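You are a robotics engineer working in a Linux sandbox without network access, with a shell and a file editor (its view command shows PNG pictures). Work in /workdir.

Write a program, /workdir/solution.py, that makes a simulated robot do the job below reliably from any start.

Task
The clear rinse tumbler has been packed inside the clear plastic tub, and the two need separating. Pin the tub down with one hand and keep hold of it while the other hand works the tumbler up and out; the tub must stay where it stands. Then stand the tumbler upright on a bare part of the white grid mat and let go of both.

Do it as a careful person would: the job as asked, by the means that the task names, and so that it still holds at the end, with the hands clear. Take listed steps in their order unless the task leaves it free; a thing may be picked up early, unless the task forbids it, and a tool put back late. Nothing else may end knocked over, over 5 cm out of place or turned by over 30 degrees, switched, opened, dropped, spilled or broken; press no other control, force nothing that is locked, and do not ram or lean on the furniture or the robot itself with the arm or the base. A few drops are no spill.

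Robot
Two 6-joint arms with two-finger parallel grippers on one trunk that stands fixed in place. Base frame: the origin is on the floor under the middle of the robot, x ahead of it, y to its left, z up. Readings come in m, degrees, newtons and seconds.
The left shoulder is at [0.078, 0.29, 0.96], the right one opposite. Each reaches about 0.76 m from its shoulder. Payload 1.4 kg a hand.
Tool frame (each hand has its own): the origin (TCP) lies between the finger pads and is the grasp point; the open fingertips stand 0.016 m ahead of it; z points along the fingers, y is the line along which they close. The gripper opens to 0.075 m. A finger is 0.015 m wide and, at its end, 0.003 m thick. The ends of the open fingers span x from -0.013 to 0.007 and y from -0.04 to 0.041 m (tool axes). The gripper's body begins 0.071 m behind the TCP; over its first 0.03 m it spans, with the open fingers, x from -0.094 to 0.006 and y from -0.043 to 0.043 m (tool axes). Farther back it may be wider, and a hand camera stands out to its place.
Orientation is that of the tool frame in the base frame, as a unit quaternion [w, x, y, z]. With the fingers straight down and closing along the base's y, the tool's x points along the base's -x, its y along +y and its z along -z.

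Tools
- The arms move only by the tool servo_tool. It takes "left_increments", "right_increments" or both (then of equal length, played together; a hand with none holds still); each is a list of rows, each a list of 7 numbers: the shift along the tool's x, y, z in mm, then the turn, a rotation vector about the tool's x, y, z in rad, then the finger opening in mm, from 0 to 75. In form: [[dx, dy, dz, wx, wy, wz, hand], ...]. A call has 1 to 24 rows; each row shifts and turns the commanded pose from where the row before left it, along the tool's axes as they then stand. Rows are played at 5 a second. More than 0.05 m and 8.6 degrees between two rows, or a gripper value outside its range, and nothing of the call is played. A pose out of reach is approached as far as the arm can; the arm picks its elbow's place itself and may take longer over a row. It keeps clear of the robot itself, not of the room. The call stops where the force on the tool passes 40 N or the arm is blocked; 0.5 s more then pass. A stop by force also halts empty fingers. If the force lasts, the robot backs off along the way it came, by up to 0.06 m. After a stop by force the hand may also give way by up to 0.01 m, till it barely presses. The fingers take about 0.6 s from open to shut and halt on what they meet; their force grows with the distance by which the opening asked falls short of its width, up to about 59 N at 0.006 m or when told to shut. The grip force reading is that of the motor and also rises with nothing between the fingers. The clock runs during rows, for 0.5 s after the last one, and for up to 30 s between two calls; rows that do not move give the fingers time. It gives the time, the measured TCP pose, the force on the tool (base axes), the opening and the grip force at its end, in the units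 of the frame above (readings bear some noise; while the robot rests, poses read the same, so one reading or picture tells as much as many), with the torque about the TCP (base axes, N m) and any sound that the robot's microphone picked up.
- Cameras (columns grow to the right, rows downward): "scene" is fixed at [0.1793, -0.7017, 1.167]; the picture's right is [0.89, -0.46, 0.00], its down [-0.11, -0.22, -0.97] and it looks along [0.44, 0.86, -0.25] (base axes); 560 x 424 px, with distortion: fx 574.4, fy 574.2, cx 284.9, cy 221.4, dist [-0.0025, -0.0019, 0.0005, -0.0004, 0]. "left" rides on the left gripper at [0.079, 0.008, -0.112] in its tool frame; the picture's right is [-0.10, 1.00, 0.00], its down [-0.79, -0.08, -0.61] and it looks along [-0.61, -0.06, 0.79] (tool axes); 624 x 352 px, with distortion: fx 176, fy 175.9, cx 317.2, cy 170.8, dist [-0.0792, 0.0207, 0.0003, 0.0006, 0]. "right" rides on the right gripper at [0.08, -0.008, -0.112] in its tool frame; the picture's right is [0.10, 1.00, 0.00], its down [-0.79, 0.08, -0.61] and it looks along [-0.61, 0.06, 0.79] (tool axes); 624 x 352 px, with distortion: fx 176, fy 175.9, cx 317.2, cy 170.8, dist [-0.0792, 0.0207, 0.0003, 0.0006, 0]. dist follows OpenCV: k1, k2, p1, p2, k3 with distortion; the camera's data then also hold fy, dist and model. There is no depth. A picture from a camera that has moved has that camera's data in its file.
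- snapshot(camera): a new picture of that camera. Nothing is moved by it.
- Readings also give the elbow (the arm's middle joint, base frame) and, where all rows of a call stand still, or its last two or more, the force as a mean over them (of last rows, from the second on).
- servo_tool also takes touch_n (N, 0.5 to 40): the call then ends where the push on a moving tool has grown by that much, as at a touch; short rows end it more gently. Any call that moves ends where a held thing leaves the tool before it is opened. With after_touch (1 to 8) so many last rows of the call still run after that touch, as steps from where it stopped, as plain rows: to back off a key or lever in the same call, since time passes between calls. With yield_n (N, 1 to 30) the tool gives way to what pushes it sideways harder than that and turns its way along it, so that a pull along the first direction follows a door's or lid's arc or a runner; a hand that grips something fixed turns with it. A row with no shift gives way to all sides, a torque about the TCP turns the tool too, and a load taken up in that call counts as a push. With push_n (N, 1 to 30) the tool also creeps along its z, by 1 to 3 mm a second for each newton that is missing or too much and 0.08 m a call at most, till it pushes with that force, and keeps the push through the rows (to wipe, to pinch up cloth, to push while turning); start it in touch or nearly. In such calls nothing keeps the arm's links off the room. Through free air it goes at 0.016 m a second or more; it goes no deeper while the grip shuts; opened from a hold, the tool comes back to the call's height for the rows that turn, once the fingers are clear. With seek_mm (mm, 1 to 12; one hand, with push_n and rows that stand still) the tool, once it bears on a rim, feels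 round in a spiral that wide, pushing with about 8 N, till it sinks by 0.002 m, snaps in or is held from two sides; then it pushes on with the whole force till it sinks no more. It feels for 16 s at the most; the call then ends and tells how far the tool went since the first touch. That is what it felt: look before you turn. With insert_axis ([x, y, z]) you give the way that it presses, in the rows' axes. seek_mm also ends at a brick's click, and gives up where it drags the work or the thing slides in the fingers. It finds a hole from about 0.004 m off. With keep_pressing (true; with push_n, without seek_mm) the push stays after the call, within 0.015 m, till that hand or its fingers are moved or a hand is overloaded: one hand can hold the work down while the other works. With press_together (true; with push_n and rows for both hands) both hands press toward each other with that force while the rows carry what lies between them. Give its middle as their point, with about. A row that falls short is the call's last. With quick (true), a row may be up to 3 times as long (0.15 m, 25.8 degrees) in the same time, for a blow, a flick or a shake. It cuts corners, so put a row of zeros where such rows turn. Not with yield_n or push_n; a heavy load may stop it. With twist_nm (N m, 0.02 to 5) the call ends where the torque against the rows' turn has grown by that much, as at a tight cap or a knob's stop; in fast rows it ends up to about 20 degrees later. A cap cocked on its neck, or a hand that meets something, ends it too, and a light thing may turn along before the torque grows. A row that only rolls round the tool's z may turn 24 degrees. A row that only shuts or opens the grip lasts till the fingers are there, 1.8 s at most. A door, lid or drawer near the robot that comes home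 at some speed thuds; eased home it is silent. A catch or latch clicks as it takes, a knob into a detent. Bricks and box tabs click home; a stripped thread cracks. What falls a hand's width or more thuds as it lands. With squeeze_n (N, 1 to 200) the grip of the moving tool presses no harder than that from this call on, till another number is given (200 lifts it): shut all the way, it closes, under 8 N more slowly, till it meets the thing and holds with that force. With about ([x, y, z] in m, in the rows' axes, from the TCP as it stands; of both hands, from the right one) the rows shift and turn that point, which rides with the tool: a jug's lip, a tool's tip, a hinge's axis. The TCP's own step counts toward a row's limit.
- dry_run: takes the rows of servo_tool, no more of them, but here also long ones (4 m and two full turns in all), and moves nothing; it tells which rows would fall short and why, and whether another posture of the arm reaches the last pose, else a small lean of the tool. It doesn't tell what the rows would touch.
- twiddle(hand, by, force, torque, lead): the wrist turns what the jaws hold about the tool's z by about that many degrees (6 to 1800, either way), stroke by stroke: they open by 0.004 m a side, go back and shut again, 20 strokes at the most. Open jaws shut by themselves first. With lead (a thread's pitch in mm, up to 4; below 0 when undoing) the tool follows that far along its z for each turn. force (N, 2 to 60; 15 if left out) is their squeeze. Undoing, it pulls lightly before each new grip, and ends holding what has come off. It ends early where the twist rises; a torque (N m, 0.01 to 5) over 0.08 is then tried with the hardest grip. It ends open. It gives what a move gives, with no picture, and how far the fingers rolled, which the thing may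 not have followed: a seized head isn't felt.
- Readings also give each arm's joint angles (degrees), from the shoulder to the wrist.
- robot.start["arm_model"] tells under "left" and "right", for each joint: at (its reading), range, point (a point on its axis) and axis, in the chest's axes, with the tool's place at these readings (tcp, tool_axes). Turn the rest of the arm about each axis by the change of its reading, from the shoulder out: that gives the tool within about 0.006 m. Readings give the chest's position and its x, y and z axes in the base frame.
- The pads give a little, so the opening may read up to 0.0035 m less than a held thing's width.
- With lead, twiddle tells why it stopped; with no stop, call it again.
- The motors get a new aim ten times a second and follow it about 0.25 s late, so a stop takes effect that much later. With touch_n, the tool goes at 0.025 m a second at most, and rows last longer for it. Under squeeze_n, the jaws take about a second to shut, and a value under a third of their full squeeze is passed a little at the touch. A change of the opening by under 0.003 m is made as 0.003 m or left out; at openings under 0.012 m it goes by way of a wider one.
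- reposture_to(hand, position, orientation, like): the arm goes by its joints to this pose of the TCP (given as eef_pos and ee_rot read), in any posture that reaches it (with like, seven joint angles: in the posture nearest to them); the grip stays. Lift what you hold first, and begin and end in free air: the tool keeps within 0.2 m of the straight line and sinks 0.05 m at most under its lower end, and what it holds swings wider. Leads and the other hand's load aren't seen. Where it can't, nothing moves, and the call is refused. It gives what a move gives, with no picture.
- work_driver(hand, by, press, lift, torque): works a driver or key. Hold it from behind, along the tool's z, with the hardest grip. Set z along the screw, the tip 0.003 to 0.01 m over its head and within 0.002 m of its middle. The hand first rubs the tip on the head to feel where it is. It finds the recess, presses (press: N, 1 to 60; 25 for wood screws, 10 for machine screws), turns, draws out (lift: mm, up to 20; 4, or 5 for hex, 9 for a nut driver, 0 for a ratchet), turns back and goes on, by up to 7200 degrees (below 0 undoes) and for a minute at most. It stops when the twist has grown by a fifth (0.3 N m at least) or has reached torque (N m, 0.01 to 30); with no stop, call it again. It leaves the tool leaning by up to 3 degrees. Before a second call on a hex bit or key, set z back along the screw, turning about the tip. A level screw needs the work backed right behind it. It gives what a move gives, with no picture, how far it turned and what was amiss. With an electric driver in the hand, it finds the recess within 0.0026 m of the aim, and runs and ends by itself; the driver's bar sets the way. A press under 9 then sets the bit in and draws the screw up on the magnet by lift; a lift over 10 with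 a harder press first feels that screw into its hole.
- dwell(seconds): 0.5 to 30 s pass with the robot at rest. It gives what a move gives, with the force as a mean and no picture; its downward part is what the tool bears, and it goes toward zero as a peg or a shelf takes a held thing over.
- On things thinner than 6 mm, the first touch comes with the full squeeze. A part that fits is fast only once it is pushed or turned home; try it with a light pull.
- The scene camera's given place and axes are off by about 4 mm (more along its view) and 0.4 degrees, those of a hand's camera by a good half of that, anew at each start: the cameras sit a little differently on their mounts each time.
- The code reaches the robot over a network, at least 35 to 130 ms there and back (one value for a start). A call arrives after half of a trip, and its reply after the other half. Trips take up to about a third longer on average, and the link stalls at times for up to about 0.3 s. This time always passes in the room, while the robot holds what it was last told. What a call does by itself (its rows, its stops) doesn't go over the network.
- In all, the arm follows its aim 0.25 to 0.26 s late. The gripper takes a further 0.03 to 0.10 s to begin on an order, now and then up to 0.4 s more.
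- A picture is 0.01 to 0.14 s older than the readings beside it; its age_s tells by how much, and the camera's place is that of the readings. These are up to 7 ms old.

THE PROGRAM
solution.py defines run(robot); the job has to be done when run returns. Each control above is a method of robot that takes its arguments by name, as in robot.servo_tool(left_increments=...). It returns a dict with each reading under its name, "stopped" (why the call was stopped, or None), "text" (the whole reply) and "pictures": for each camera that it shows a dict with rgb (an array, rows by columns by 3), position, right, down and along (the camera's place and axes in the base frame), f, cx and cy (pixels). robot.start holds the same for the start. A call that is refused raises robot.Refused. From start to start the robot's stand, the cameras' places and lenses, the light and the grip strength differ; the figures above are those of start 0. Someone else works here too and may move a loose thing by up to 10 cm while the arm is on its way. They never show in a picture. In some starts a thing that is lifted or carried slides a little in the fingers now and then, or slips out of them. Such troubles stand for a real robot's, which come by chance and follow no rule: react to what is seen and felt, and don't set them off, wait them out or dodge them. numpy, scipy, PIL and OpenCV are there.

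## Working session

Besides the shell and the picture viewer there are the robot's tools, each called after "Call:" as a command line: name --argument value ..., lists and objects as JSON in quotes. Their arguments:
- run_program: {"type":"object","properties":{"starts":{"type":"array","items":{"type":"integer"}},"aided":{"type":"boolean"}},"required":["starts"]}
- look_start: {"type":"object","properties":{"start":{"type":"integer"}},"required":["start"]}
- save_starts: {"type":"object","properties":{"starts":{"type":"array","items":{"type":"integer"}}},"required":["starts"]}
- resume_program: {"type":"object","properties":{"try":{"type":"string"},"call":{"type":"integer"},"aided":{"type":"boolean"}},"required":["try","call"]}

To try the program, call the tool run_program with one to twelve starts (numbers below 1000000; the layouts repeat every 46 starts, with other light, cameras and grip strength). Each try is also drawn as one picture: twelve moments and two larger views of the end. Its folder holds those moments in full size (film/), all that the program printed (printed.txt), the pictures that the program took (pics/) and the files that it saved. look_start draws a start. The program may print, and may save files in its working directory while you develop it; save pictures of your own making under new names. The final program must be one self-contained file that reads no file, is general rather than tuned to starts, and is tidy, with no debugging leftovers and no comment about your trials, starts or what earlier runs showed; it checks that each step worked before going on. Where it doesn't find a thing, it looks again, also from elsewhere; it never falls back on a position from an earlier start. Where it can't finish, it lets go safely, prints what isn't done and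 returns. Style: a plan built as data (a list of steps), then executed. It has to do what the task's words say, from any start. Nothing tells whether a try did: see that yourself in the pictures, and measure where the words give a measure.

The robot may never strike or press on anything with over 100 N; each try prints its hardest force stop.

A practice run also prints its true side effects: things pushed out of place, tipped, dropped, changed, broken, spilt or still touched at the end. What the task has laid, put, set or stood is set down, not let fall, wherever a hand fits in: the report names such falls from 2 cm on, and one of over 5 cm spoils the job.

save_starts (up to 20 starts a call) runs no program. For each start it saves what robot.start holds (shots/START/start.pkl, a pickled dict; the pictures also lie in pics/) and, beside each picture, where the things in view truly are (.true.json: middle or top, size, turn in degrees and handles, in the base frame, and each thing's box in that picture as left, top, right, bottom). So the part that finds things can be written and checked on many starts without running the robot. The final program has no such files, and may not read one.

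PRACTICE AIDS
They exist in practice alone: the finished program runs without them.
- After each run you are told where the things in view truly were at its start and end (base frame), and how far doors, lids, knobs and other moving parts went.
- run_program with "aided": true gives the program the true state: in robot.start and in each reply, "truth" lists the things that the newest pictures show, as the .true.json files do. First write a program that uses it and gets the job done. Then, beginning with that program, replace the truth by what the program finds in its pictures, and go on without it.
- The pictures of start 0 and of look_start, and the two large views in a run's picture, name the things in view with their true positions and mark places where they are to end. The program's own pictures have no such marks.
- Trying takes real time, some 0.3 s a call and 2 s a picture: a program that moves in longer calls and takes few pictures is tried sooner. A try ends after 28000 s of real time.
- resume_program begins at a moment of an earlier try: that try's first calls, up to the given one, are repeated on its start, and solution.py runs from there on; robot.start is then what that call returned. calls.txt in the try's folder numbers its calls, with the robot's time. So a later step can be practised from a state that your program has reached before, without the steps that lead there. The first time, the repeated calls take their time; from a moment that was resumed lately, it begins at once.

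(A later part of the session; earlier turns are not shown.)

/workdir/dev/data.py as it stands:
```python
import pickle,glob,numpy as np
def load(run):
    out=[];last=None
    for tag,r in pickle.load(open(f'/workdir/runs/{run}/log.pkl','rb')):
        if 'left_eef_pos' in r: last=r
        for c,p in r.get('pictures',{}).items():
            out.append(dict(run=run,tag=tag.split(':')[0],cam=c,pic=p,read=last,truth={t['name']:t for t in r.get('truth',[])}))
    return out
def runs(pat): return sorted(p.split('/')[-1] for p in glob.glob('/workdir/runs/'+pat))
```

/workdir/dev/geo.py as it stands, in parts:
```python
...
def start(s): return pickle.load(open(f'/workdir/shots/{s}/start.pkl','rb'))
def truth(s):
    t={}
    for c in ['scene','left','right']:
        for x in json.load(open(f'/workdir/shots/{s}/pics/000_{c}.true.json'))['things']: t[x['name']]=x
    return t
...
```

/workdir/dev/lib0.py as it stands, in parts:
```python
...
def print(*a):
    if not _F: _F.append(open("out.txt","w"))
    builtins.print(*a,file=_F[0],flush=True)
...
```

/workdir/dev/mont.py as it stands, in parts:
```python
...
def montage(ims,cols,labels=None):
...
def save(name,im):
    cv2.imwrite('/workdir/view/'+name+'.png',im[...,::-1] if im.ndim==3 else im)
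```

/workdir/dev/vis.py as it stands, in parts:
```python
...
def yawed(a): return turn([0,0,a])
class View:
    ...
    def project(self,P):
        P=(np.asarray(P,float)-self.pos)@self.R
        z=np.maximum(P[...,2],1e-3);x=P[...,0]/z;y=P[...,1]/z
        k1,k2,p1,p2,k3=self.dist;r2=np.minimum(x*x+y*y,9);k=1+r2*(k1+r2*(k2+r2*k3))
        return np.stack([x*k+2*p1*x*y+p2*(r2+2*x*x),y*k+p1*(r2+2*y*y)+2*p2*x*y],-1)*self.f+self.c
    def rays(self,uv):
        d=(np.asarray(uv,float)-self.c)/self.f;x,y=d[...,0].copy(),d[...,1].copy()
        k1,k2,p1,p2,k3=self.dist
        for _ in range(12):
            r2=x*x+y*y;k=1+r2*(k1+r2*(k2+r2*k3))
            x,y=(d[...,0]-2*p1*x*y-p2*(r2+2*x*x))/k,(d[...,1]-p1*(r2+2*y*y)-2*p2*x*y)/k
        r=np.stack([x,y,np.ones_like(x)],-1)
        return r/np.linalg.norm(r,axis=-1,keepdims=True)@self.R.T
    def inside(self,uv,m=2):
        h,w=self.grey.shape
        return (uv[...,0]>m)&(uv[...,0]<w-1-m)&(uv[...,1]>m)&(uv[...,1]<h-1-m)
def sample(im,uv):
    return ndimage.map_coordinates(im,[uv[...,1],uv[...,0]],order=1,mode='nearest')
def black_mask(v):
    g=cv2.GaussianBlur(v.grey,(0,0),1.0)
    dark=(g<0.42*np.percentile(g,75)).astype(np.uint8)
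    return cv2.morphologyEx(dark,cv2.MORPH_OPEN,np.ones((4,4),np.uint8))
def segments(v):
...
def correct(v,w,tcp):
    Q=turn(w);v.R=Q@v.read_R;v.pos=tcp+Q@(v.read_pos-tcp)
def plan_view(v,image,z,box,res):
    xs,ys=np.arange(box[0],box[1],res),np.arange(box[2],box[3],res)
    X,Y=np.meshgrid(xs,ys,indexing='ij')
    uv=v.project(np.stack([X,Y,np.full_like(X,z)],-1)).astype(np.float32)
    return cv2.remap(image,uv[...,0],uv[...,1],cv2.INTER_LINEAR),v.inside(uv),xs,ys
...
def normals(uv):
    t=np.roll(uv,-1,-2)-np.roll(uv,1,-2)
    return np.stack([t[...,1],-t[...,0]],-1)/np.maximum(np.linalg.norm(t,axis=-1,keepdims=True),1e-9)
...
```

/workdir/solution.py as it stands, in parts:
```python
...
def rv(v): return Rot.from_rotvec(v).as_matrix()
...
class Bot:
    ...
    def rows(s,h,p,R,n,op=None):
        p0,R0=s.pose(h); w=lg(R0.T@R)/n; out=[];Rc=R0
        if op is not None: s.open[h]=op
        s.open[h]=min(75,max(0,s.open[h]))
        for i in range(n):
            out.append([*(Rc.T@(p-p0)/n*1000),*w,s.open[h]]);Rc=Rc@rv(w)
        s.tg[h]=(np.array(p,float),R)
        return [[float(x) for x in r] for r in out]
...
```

View /workdir/view/m.png

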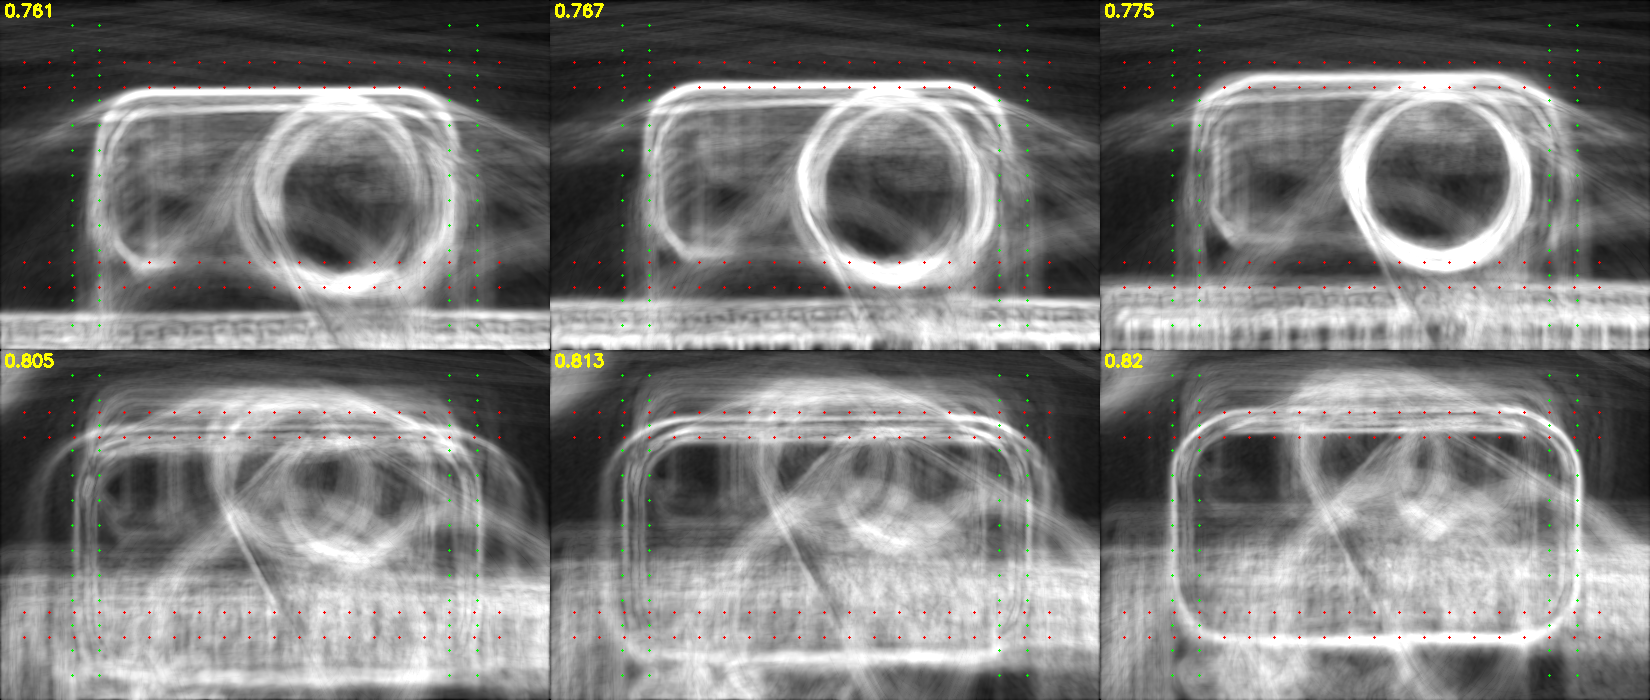

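```bash
cd /workdir; cat >> dev/vis.py <<'E'
def rounded(a,b,r,n):
    t=np.linspace(0,np.pi/2,12)
    q=np.stack([a-r+r*np.cos(t),b-r+r*np.sin(t)],1)
    P=np.vstack([q,q[::-1]*[-1,1],-q,q[::-1]*[1,-1],q[:1]])
    s=np.r_[0,np.cumsum(np.linalg.norm(np.diff(P,axis=0),axis=1))];u=np.linspace(0,s[-1],n,endpoint=False)
    return np.stack([np.interp(u,s,P[:,0]),np.interp(u,s,P[:,1])],1)
TUB_RIM=np.c_[rounded(0.081,0.045,0.027,110),np.full(110,0.060)]
TUB_FOOT=np.c_[rounded(0.070,0.034,0.02,90),np.full(90,0.002)]
def placed(shape,poses,z):
    c,s=np.cos(poses[:,2:3]),np.sin(poses[:,2:3])
    return np.stack([poses[:,:1]+c*shape[:,0]-s*shape[:,1],poses[:,1:2]+s*shape[:,0]+c*shape[:,1],np.broadcast_to(z+shape[:,2],(len(poses),len(shape)))],-1)
def tub_score(v,g,free,poses,z,half):
    total=0;count=0
    for shape in(TUB_RIM,TUB_FOOT):
        P=placed(shape,poses,z);uv=v.project(P);nrm=normals(uv)
        nrm*=np.sign((nrm*(uv-uv.mean(1,keepdims=True))).sum((1,2)))[:,None,None]
        step=sample(g,uv+half*nrm)-sample(g,uv-half*nrm)
        wt=sample(free,uv)*v.inside(uv)
        if shape is TUB_FOOT: wt=wt*((normals(P[...,:2])*(v.pos[:2]-P[...,:2])).sum(-1)>0.02)
        total=total+(np.tanh(step/0.05)*wt).sum(1);count=count+wt.sum(1)
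    return total/np.maximum(count,100)
def fit_tub(v,pose,z,span=(0.004,0.004,0.05)):
    g=cv2.GaussianBlur(v.log,(0,0),0.8)
    free=1-cv2.dilate(black_mask(v),np.ones((5,5),np.uint8)).astype(np.float32)
    grid=np.stack(np.meshgrid(*[np.linspace(-1,1,5)]*3),-1).reshape(-1,3)*span
    for k in(1,0.5,0.25,0.12):
        poses=pose+grid*k;s=tub_score(v,g,free,poses,z,1.3);pose=poses[s.argmax()]
    return s.max(),pose
def find_tub(v,c,z):
    g=cv2.GaussianBlur(v.log,(0,0),1.2)
    free=1-cv2.dilate(black_mask(v),np.ones((5,5),np.uint8)).astype(np.float32)
    a,s=[t.ravel() for t in np.meshgrid(np.radians(np.arange(0,180,4)),np.arange(-0.042,0.0421,0.003))]
    poses=np.stack([c[0]+s*np.cos(a),c[1]+s*np.sin(a),a],1)
    sc=tub_score(v,g,free,poses,z,2.0)
    return max((fit_tub(v,poses[k],z) for k in np.argsort(-sc)[:3]),key=lambda t:t[0])
E
cat > dev/t4.py <<'E'
import sys,time;sys.path.insert(0,'/workdir/dev')
from vis import *;from data import *;from mont import *
np.set_printoptions(precision=1,suppress=True,linewidth=200,sign=' ')
C={(r,c,t):(w,f) for r,c,t,w,f in pickle.load(open('/workdir/dev/c007.pkl','rb'))}
E={};ims=[];lab=[];fp=[]
for run in runs('007*'):
    D=load(run);g=np.array(D[0]['truth']['brush glass']['centre']);g[2]=0.857;t=np.array(D[0]['truth']['box for scraps']['centre'])
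    for d in D:
        if d['cam']=='scene':continue
        w,f=C[run,d['cam'],d['tag']]
        v=View(d['pic']);correct(v,w,np.array(d['read'][d['cam']+'_eef_pos']))
        if d['tag']=='mat' or (d['tag'],d['cam'])==('survey','left'):
            if run[-1] in '013578': ims.append(plan_view(v,v.rgb,0.762,[t[0]+0.0,t[0]+0.3799,t[1]+0.05,t[1]+0.3499],0.001)[0][::-1,::-1]);lab.append(run[-3:]+d['tag'])
        if f is None: continue
        t0=time.time();sc,p=find_tub(v,f[2],f[2][2]-0.097)
        if np.linalg.norm(f[2]-g)>0.03: fp.append(sc);continue
        E.setdefault((d['cam'],d['tag']),[]).append(np.r_[sc*10,(p[:2]-f[2][:2]-(t-g)[:2])*1000,np.degrees(p[2])-90])
print(time.time()-t0,np.round(fp,2))
for k,e in E.items(): print(k,len(e),np.median(e,0),np.std(e,0),np.min(e,0),np.max(e,0))
save('m',montage(ims,6,lab))
E
python3 dev/t4.py
```

```text
0.1383228302001953 [ 0.3  0.2  0.5  0.2  0.4  0.4  0.2  0.4  0.3  0.2  0.5  0.2  0.2  0.3  0.5  0.2  0.4  0.2  0.4  0.4  0.2  0.3  0.4  0.2  0.3  0.3  0.4]
('left', 'survey') 10 [ 7.8 -1.9  1.1  1.4] [ 0.9  1.   0.9  1.3] [ 5.1 -3.7 -0.5  0.7] [ 8.4 -0.8  2.8  5.4]
('right', 'survey') 10 [ 7.4 -2.1 -1.  -0.2] [ 0.6  1.5  0.4  1.6] [ 6.  -6.2 -1.7 -4.8] [ 8.1 -0.9 -0.7  0.3]
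('right', 'hi') 10 [ 8.3 -0.7 -0.1  0.1] [ 0.2  0.4  0.4  0.3] [ 7.6 -1.2 -0.5 -0.7] [ 8.5  0.2  1.   0.5]
('left', 'hi') 10 [ 7.7 -0.1  1.   0.6] [ 0.6  0.4  0.4  0.5] [ 6.2 -0.8  0.3 -0. ] [ 8.6  0.4  1.5  1.5]
('right', 'lo') 9 [ 5.8 -0.6  0.  -0.5] [ 0.6  0.6  0.5  0.5] [ 4.9 -0.9 -0.5 -1.1] [ 7.1  1.1  1.3  0.4]
('left', 'lo') 10 [ 6.9 -0.7  0.3  0.9] [ 0.7  0.4  0.4  0.5] [ 5.2 -1.3 -0.5  0.7] [ 7.7 -0.2  0.8  2.2]
('left', 'start') 2 [  6.4   6.2   5.7  21.1] [  0.1   6.8   6.   21.7] [ 6.3 -0.6 -0.2 -0.6] [  6.6  13.   11.7  42.8]
('right', 'start') 1 [ 7.4 -4.3  0.1 -0.8] [ 0.  0.  0.  0.] [ 7.4 -4.3  0.1 -0.8] [ 7.4 -4.3  0.1 -0.8]
```

View /workdir/view/m.png

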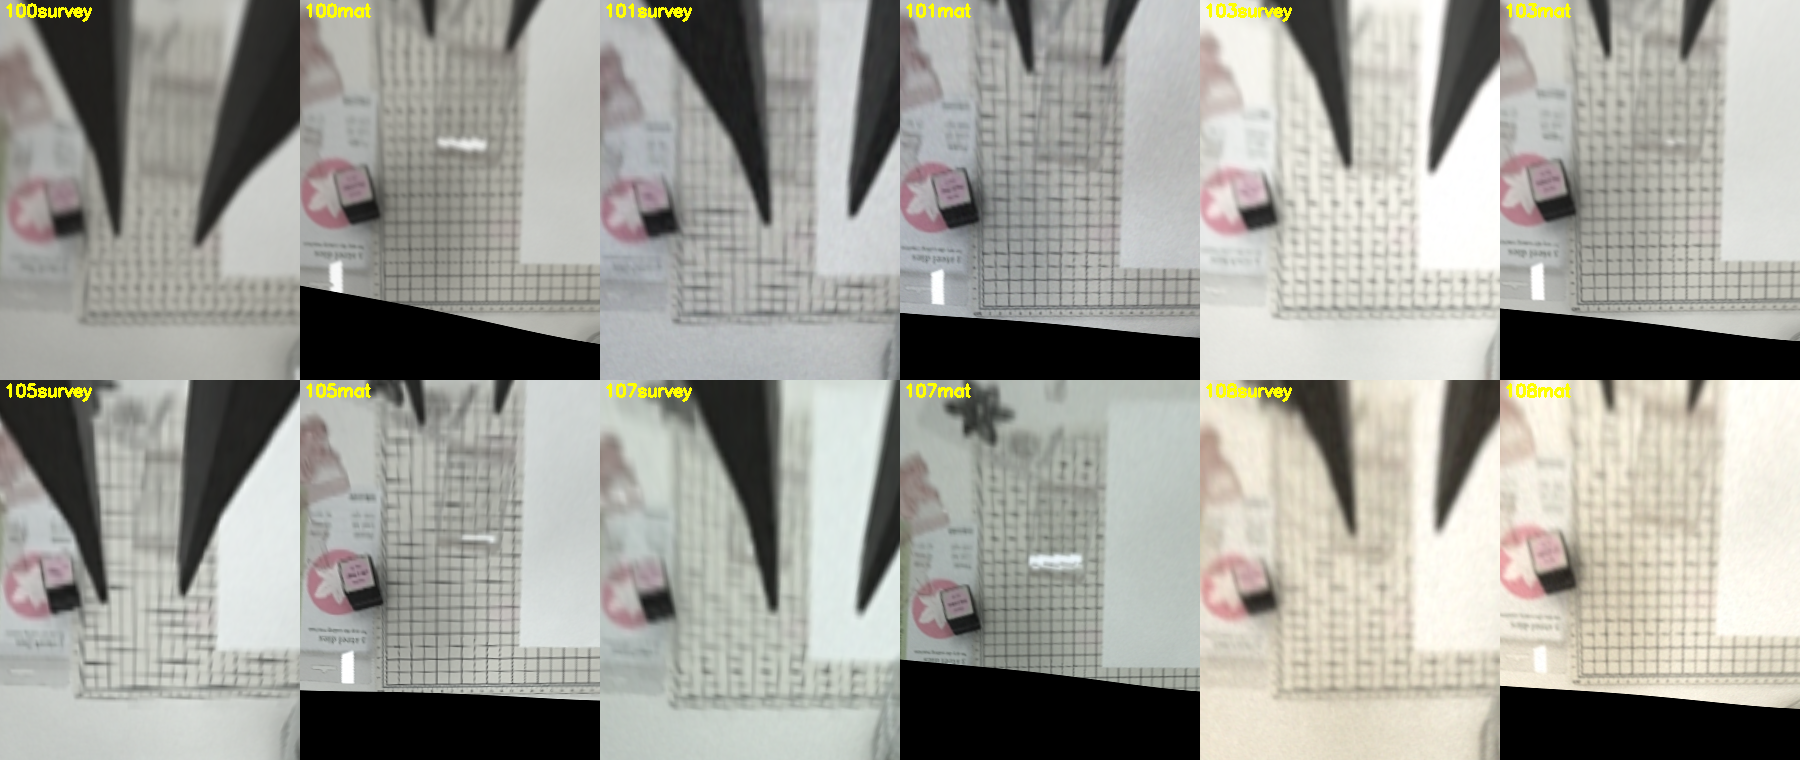

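```bash
cd /workdir; cat > dev/t5.py <<'E'
import sys,os;sys.path.insert(0,'/workdir/dev')
from data import *;from kin import *;from geo import start
np.set_printoptions(precision=2,suppress=True,linewidth=200,sign=' ')
def q2R(q): return Rot.from_quat([q[1],q[2],q[3],q[0]]).as_matrix()
class Fake:
    def __init__(s,run):
        s.L=pickle.load(open(f'/workdir/runs/{run}/log.pkl','rb'));s.calls=[]
        if s.L[0][0]=='start': s.start=s.L.pop(0)[1]
        else:
            s.start=start(int(run.split('start')[1]));from geo import truth;s.start['truth']=list(truth(int(run.split('start')[1])).values())
    def servo_tool(s,**k): t,r=s.L.pop(0);s.calls.append((t,k,r));return r
    def snapshot(s,**k): return s.L.pop(0)[1]
os.chdir('/tmp');rows=[]
for run in runs('00[567]*'):
    ns={};exec(open(f'/workdir/runs/{run}/solution.py').read(),ns);ns['dump']=lambda:0;ns['print']=lambda *a:0
    f=Fake(run);ns['run'](f)
    for h in('left','right'):
        K=Kin(f.start,h);p=np.array(f.start[h+'_eef_pos']);R=q2R(f.start[h+'_ee_rot']);qp=K.at
        for t,k,r in f.calls:
            if r['stopped']:break
            mv=h+'_increments' in k
            for x in k.get(h+'_increments',[]): p=p+R@np.array(x[:3])/1000;R=R@rv(x[3:6])
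            qm=K.ik(np.array(r[h+'_eef_pos']),q2R(r[h+'_ee_rot']))[0];qc=K.ik(p,R,qm)[0]
            J=K.fk(qm)[2];tau=-J.T@np.r_[r[h+'_force'],r[h+'_wrist_torque']]
            rows.append((run,h,t,mv,qc-qm,tau,qm-qp));qp=qm
            if h=='left' and run in('006_start1','007_start100','007_start101'): print(run,t.ljust(7),'lag',np.degrees(qc-qm),'tau',tau,'dq',np.round(np.degrees(rows[-1][6]),1))
for h in('left','right'):
  for j in range(6):
    x=np.array([r[4][j] for r in rows if r[1]==h]);y=np.array([r[5][j] for r in rows if r[1]==h]);a=np.polyfit(x,y,1)
    fr=[(r[4][j]*np.sign(r[6][j])) for r in rows if r[1]==h and r[0].startswith('007') and abs(r[6][j])>0.03]
    print(h,j,'K %.1f off %.2f res %.2f'%(a[0],a[1],np.std(y-np.polyval(a,x))),'lag deg %.2f sd %.2f n %d'%(np.degrees(np.mean(fr)),np.degrees(np.std(fr)),len(fr)))
E
python3 dev/t5.py
```

```text
006_start1 a       lag [ 0.2949  0.7265 -0.3819 -0.6491  0.6668  0.2521] tau [ 0.0711 -0.5893 -1.5085 -1.135   0.0363  0.149 ] dq [ 11.6  11.7  -0.5 -30.9  14.3   9.1]
006_start1 b       lag [ 0.1489  0.8195 -0.0486 -0.0852  0.4148  0.1788] tau [ 0.304   0.7778  0.5688  0.0699 -0.1074  0.0477] dq [ 3.6  7.   1.6 -9.   2.   3.4]
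006_start1 b       lag [ 0.0289  0.5417 -0.1538  0.4471  0.1204  0.2559] tau [ 0.3956  0.3423  0.2602  0.0607 -0.0902  0.0282] dq [ 0.1  0.2  0.8 -0.1  0.1 -0. ]
006_start1 d       lag [-0.0137  1.0851 -0.3242  0.0857 -0.1519 -0.0903] tau [ 0.4444  0.509   0.1012 -0.1794 -0.2258  0.0695] dq [ -0.1   3.    7.4 -10.3  -0.    0.4]
006_start1 pinch   lag [-0.0539  0.8276 -0.3595  0.3495  0.1688 -0.0729] tau [-0.3141  1.3059  0.2043 -0.3408  0.2392 -0.0396] dq [ 0.   0.3  0.  -0.3 -0.3 -0. ]
006_start1 lift    lag [-0.1416 -0.0345 -0.8968  0.9168  0.1129 -0.0387] tau [ 0.177  -1.0512 -1.8952 -1.0008 -0.0434  0.0894] dq [ 0.1  0.  -0.6  1.4  0.1 -0. ]
006_start1 lift    lag [-0.0639 -0.8891 -0.9498 -0.0015  0.2003 -0.008 ] tau [ 0.1502 -1.1872 -1.4711 -0.5996 -0.0226  0.046 ] dq [-0.1  0.  -1.1  2.9 -0.1 -0. ]
006_start1 lift    lag [-0.0473 -1.5719 -1.4811 -0.2498  0.1105  0.0416] tau [ 0.1719 -1.2588 -0.8374 -0.0298 -0.0123 -0.0061] dq [-0.  -0.1 -0.6  2.2  0.1 -0. ]
006_start1 lift    lag [-0.0252 -1.9884 -1.2652 -0.5536  0.0852 -0.0071] tau [-0.1019 -1.8035 -0.9528  0.1006  0.0837 -0.0331] dq [-0.  -0.4 -1.4  2.3  0.   0.1]
006_start1 lift    lag [-0.0135 -2.1285 -0.8224 -0.8365  0.103   0.1219] tau [-0.3824 -2.3266 -1.4572 -0.049   0.2255 -0.0675] dq [-0.  -0.6 -1.7  2.3 -0.  -0.1]
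006_start1 lift    lag [-0.0134 -1.9616 -1.3366 -0.6379  0.1025  0.217 ] tau [ 0.0953 -2.49   -1.915  -0.344   0.0395  0.0474] dq [ 0.  -2.8 -7.2 10.1  0.  -0.1]
007_start100 survey  lag [-0.0993 -0.4085  0.3838 -0.5016  0.4423 -0.3259] tau [-0.3703  0.2665  1.0949  0.8221  0.2428 -0.1555] dq [-15.7  -1.8  12.2 -27.3   8.2 -16.8]
007_start100 mat     lag [-0.2755  1.0054 -0.9502  0.5905  0.0782 -0.3688] tau [ 0.2072 -0.7265 -2.1287 -1.898  -0.0317  0.0946] dq [ -6.   30.6 -31.9  -8.    1.1  -7.1]
007_start100 hi      lag [ 0.1258  0.7056 -0.4538  0.1435  0.3644  0.2295] tau [ 0.4448 -1.5047 -3.3495 -2.9805 -0.135   0.4219] dq [20.8 -2.  -4.9 13.2  7.7 19.7]
007_start100 lo      lag [ 0.2871  0.1999  0.7896 -0.6866  0.5315  0.344 ] tau [ 0.2514  0.7934  0.6827  0.2578 -0.1134  0.0582] dq [  0.3   0.4  12.4 -13.    0.4   0.5]
007_start101 survey  lag [ 0.2072  0.3462  0.4682 -0.195   0.3678 -0.0367] tau [-0.0754  0.7201  0.6081  0.0529  0.0698 -0.0592] dq [  0.3   4.4   3.5 -26.4   9.   -0.6]
007_start101 mat     lag [-0.1635  0.6824 -0.4284 -0.1411 -0.4375 -0.4443] tau [-0.063  -0.5724 -1.7722 -1.5241  0.0158  0.0448] dq [-11.2  27.7 -23.8 -11.   -0.8 -11.7]
007_start101 hi      lag [-0.0375 -0.7775 -0.5829  0.4889  0.5722  0.401 ] tau [-0.0707 -1.0928 -0.3083  0.3371  0.0972 -0.0198] dq [21.7 -7.2  4.   7.7  7.3 19.5]
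007_start101 lo      lag [ 0.0714 -0.3003  0.732  -0.4436  0.4216  0.4239] tau [ 0.0603  0.5792  1.1583  0.7881  0.002  -0.0185] dq [  0.1   0.1   9.1 -10.9   1.2   0.9]
left 0 K 25.2 off 0.10 res 0.28 lag deg 0.12 sd 0.15 n 27
left 1 K 47.3 off -0.33 res 0.96 lag deg 0.51 sd 0.53 n 25
left 2 K 71.6 off -0.39 res 1.07 lag deg 0.40 sd 0.66 n 39
left 3 K -19.9 off -0.41 res 0.92 lag deg 0.29 sd 0.53 n 38
left 4 K 5.3 off -0.03 res 0.12 lag deg 0.38 sd 0.18 n 23
left 5 K 4.9 off 0.04 res 0.09 lag deg 0.32 sd 0.15 n 28
right 0 K 34.4 off -0.08 res 0.25 lag deg 0.13 sd 0.14 n 14
right 1 K 14.1 off 0.27 res 0.56 lag deg 0.49 sd 0.21 n 25
right 2 K 66.0 off -0.05 res 0.71 lag deg 0.44 sd 0.26 n 28
right 3 K 35.5 off 0.11 res 0.58 lag deg 0.44 sd 0.25 n 30
right 4 K 7.3 off -0.00 res 0.11 lag deg 0.40 sd 0.13 n 18
right 5 K 7.9 off 0.00 res 0.07 lag deg 0.19 sd 0.18 n 17
```

```bash
cd /workdir; cat >> dev/vis.py <<'E'
def blur(a,w,s):
    return cv2.GaussianBlur((a*w).astype(np.float32),(0,0),s)/np.maximum(cv2.GaussianBlur(w.astype(np.float32),(0,0),s),1e-3)
def mat_maps(v,z,box,res=0.0015):
    g,seen,xs,ys=plan_view(v,v.log,z,box,res)
    rgb=plan_view(v,cv2.GaussianBlur(v.rgb,(0,0),1).astype(np.float32),z,box,res)[0]
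    seen&=plan_view(v,cv2.dilate(black_mask(v),np.ones((5,5),np.uint8)),z,box,res)[0]==0
    fine=np.clip(g-blur(g,seen,0.004/res),-0.12,0.12)*seen
    N=1024;S=np.abs(np.fft.rfft2(fine,(N,N)))
    kx,ky=np.meshgrid(np.fft.fftfreq(N,res),np.fft.rfftfreq(N,res),indexing='ij')
    S*=np.abs(np.hypot(kx,ky)*0.0127-1)<0.12
    i=np.unravel_index(S.argmax(),S.shape);k=np.array([kx[i],ky[i]])
    X,Y=np.meshgrid(xs,ys,indexing='ij');amp=[]
    for a,b in(k,(-k[1],k[0])):
        ph=2*np.pi*(a*X+b*Y)
        amp.append(2*np.hypot(blur(fine*np.cos(ph),seen,0.007/res),blur(fine*np.sin(ph),seen,0.007/res)))
    n=int(round(1/np.hypot(*k)/res))
    tone=cv2.blur(g*seen,(n,n))/np.maximum(cv2.blur(seen.astype(np.float32),(n,n)),1e-3)
    return dict(rgb=rgb,seen=seen,amp=amp,tone=tone,k=k,g=g,xs=xs,ys=ys)
E
cat > dev/t6.py <<'E'
import sys,time;sys.path.insert(0,'/workdir/dev')
from vis import *;from data import *;from mont import *
C={(r,c,t):(w,f) for r,c,t,w,f in pickle.load(open('/workdir/dev/c007.pkl','rb'))}
cols=[]
for run in runs('007*')[:9]:
    D=load(run);t=np.array(D[0]['truth']['box for scraps']['centre'])
    for d in D:
        if d['tag']!='mat':continue
        w,f=C[run,d['cam'],d['tag']]
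        v=View(d['pic']);correct(v,w,np.array(d['read'][d['cam']+'_eef_pos']))
        m=mat_maps(v,0.762,[t[0]+0.02,t[0]+0.3799,t[1]+0.06,t[1]+0.3599])
        print(run,1000/np.hypot(*m['k']),np.degrees(np.arctan2(*m['k'])))
        f=lambda a,lo,hi:np.dstack([np.clip((a-lo)/(hi-lo)*255,0,255).astype(np.uint8)*m['seen']]*3)[::-1,::-1]
        med=np.median(m['tone'][m['amp'][0]>0.03])
        cols.append(np.vstack([m['rgb'].astype(np.uint8)[::-1,::-1],f(m['amp'][0],0,0.08),f(m['amp'][1],0,0.08),f(m['tone']-med,-0.15,0.15)]))
save('m',np.hstack(cols))
E
python3 dev/t6.py
```

```text
007_start100 13.128205128205128 0.0
007_start101 13.128205128205128 0.0
007_start102 13.24088731267396 0.49391689861875576
007_start103 13.592920353982302 0.0
007_start104 12.90710730600062 -0.48146580583835247
007_start105 12.8 0.0
007_start106 13.12772563788819 -0.48969559312922417
007_start107 11.46268656716418 0.0
007_start108 13.016481749208141 0.4855458300081336
```

View /workdir/view/m.png

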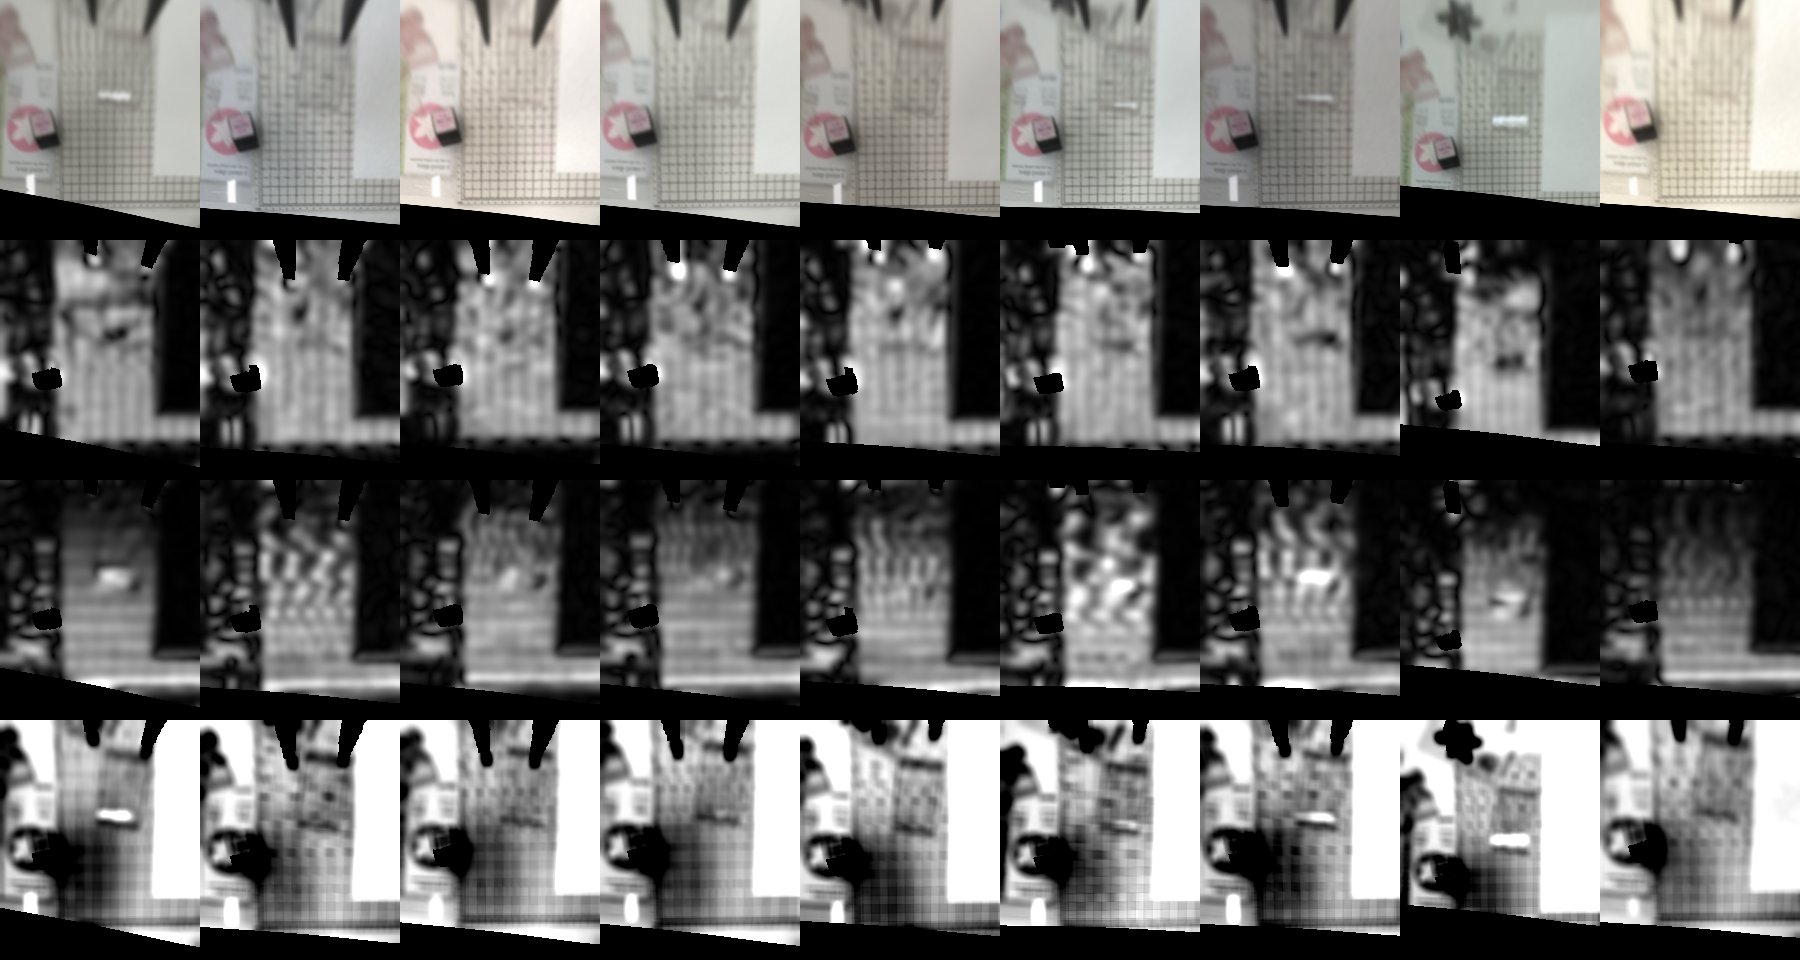

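```bash
cd /workdir; cat > dev/t7.py <<'E'
import sys,time;sys.path.insert(0,'/workdir/dev')
from vis import *;from geo import start,truth;from mont import *
np.set_printoptions(precision=2,suppress=True,linewidth=200)
P=[];Y=[]
for s in range(46):
    v=View(start(s)['pictures']['scene']);c=truth(s)['grid mat']['centre']
    g,seen,xs,ys=plan_view(v,v.log,0.762,[c[0]-0.14,c[0]-0.02,c[1]-0.19,c[1]+0.19],0.001)
    f=np.clip(g-blur(g,seen,4),-.12,.12)*seen;prof=f.sum(0);ps=np.arange(11.5,14,0.01)
    a=np.abs(np.exp(2j*np.pi*ys[None]*1000/ps[:,None])@prof)
    if abs(v.R[0,2])>0.75:P.append(ps[a.argmax()])
    sg,L=segments(v);r=v.rays(sg);n=np.cross(r[:,0],r[:,1]);n/=np.linalg.norm(n,axis=1)[:,None];m=r.sum(1);m/=np.linalg.norm(m,axis=1)[:,None]
    A=np.radians(np.arange(-45,45,0.25));sc=[]
    for a in A:
        D=yawed(a)[:,:2];e=np.abs((n@D)/np.maximum(np.sqrt(1-np.minimum((m@D)**2,1)),0.1)).min(1)
        sc.append((np.sqrt(L)/(1+(e/np.hypot(0.7/L,0.01))**2)).sum())
    Y.append(np.degrees(A[np.argmax(sc)]))
print(np.array(P),np.mean(P),np.std(P));print(np.array(Y))
E
python3 dev/t7.py; grep -A2 "^\[mat" runs/007_start107/out.txt | cut -c1-200; python3 -c "
import pickle,numpy as np
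for r,c,t,w,f in pickle.load(open('/workdir/dev/c007.pkl','rb')):
    if r.endswith('107') and c=='left': print(t,np.degrees(w))"
```

```text
[12.85 12.61 12.45 12.9  12.54 12.54 12.76 12.69 12.56 12.73 12.72 12.87 12.89 12.75 12.74 12.63 12.87 12.65 12.54 12.76 12.72 12.65 12.76 12.71 12.78] 12.706799999999976 0.1192214745756795
[ 0.    0.25  0.25  0.25 -0.5   0.25 -0.25  0.25  0.25  0.25  0.   -0.25 -0.5  -0.25  0.    0.   -1.5   0.    0.5   0.25  0.5  -0.25  0.    0.5   0.   -0.5  -0.5   0.    0.    0.25  0.    0.75  0.
  0.   -0.5   0.    0.5   0.25  0.    0.   -0.25  0.    0.25  0.    0.5   0.25]
[mat] t=4.5 stopped=None []
    l [0.6049 0.1775 0.915 ] e [-0.1  2.5  5. ] [0.6 0.2 0.3] F [8.7, -2.5, 3.5] w 0.0245 g 0.1
    r [ 0.4908 -0.1094  0.9177] e [-4.2 -2.4 -2.3] [-0.2  0.8 -0.1] F [-4.4, -2.3, -1.2] w 0.0248 g 0.1
start [-1.18405816 -4.18534531 -1.34422729]
survey [-0.82279602 -4.17749529 -1.19824467]
mat [-0.88571013 -9.63513771 -0.4590012 ]
hi [-0.57711623 -4.02008052 -0.49262022]
lo [-0.84297136 -4.32707762 -0.39540326]
```

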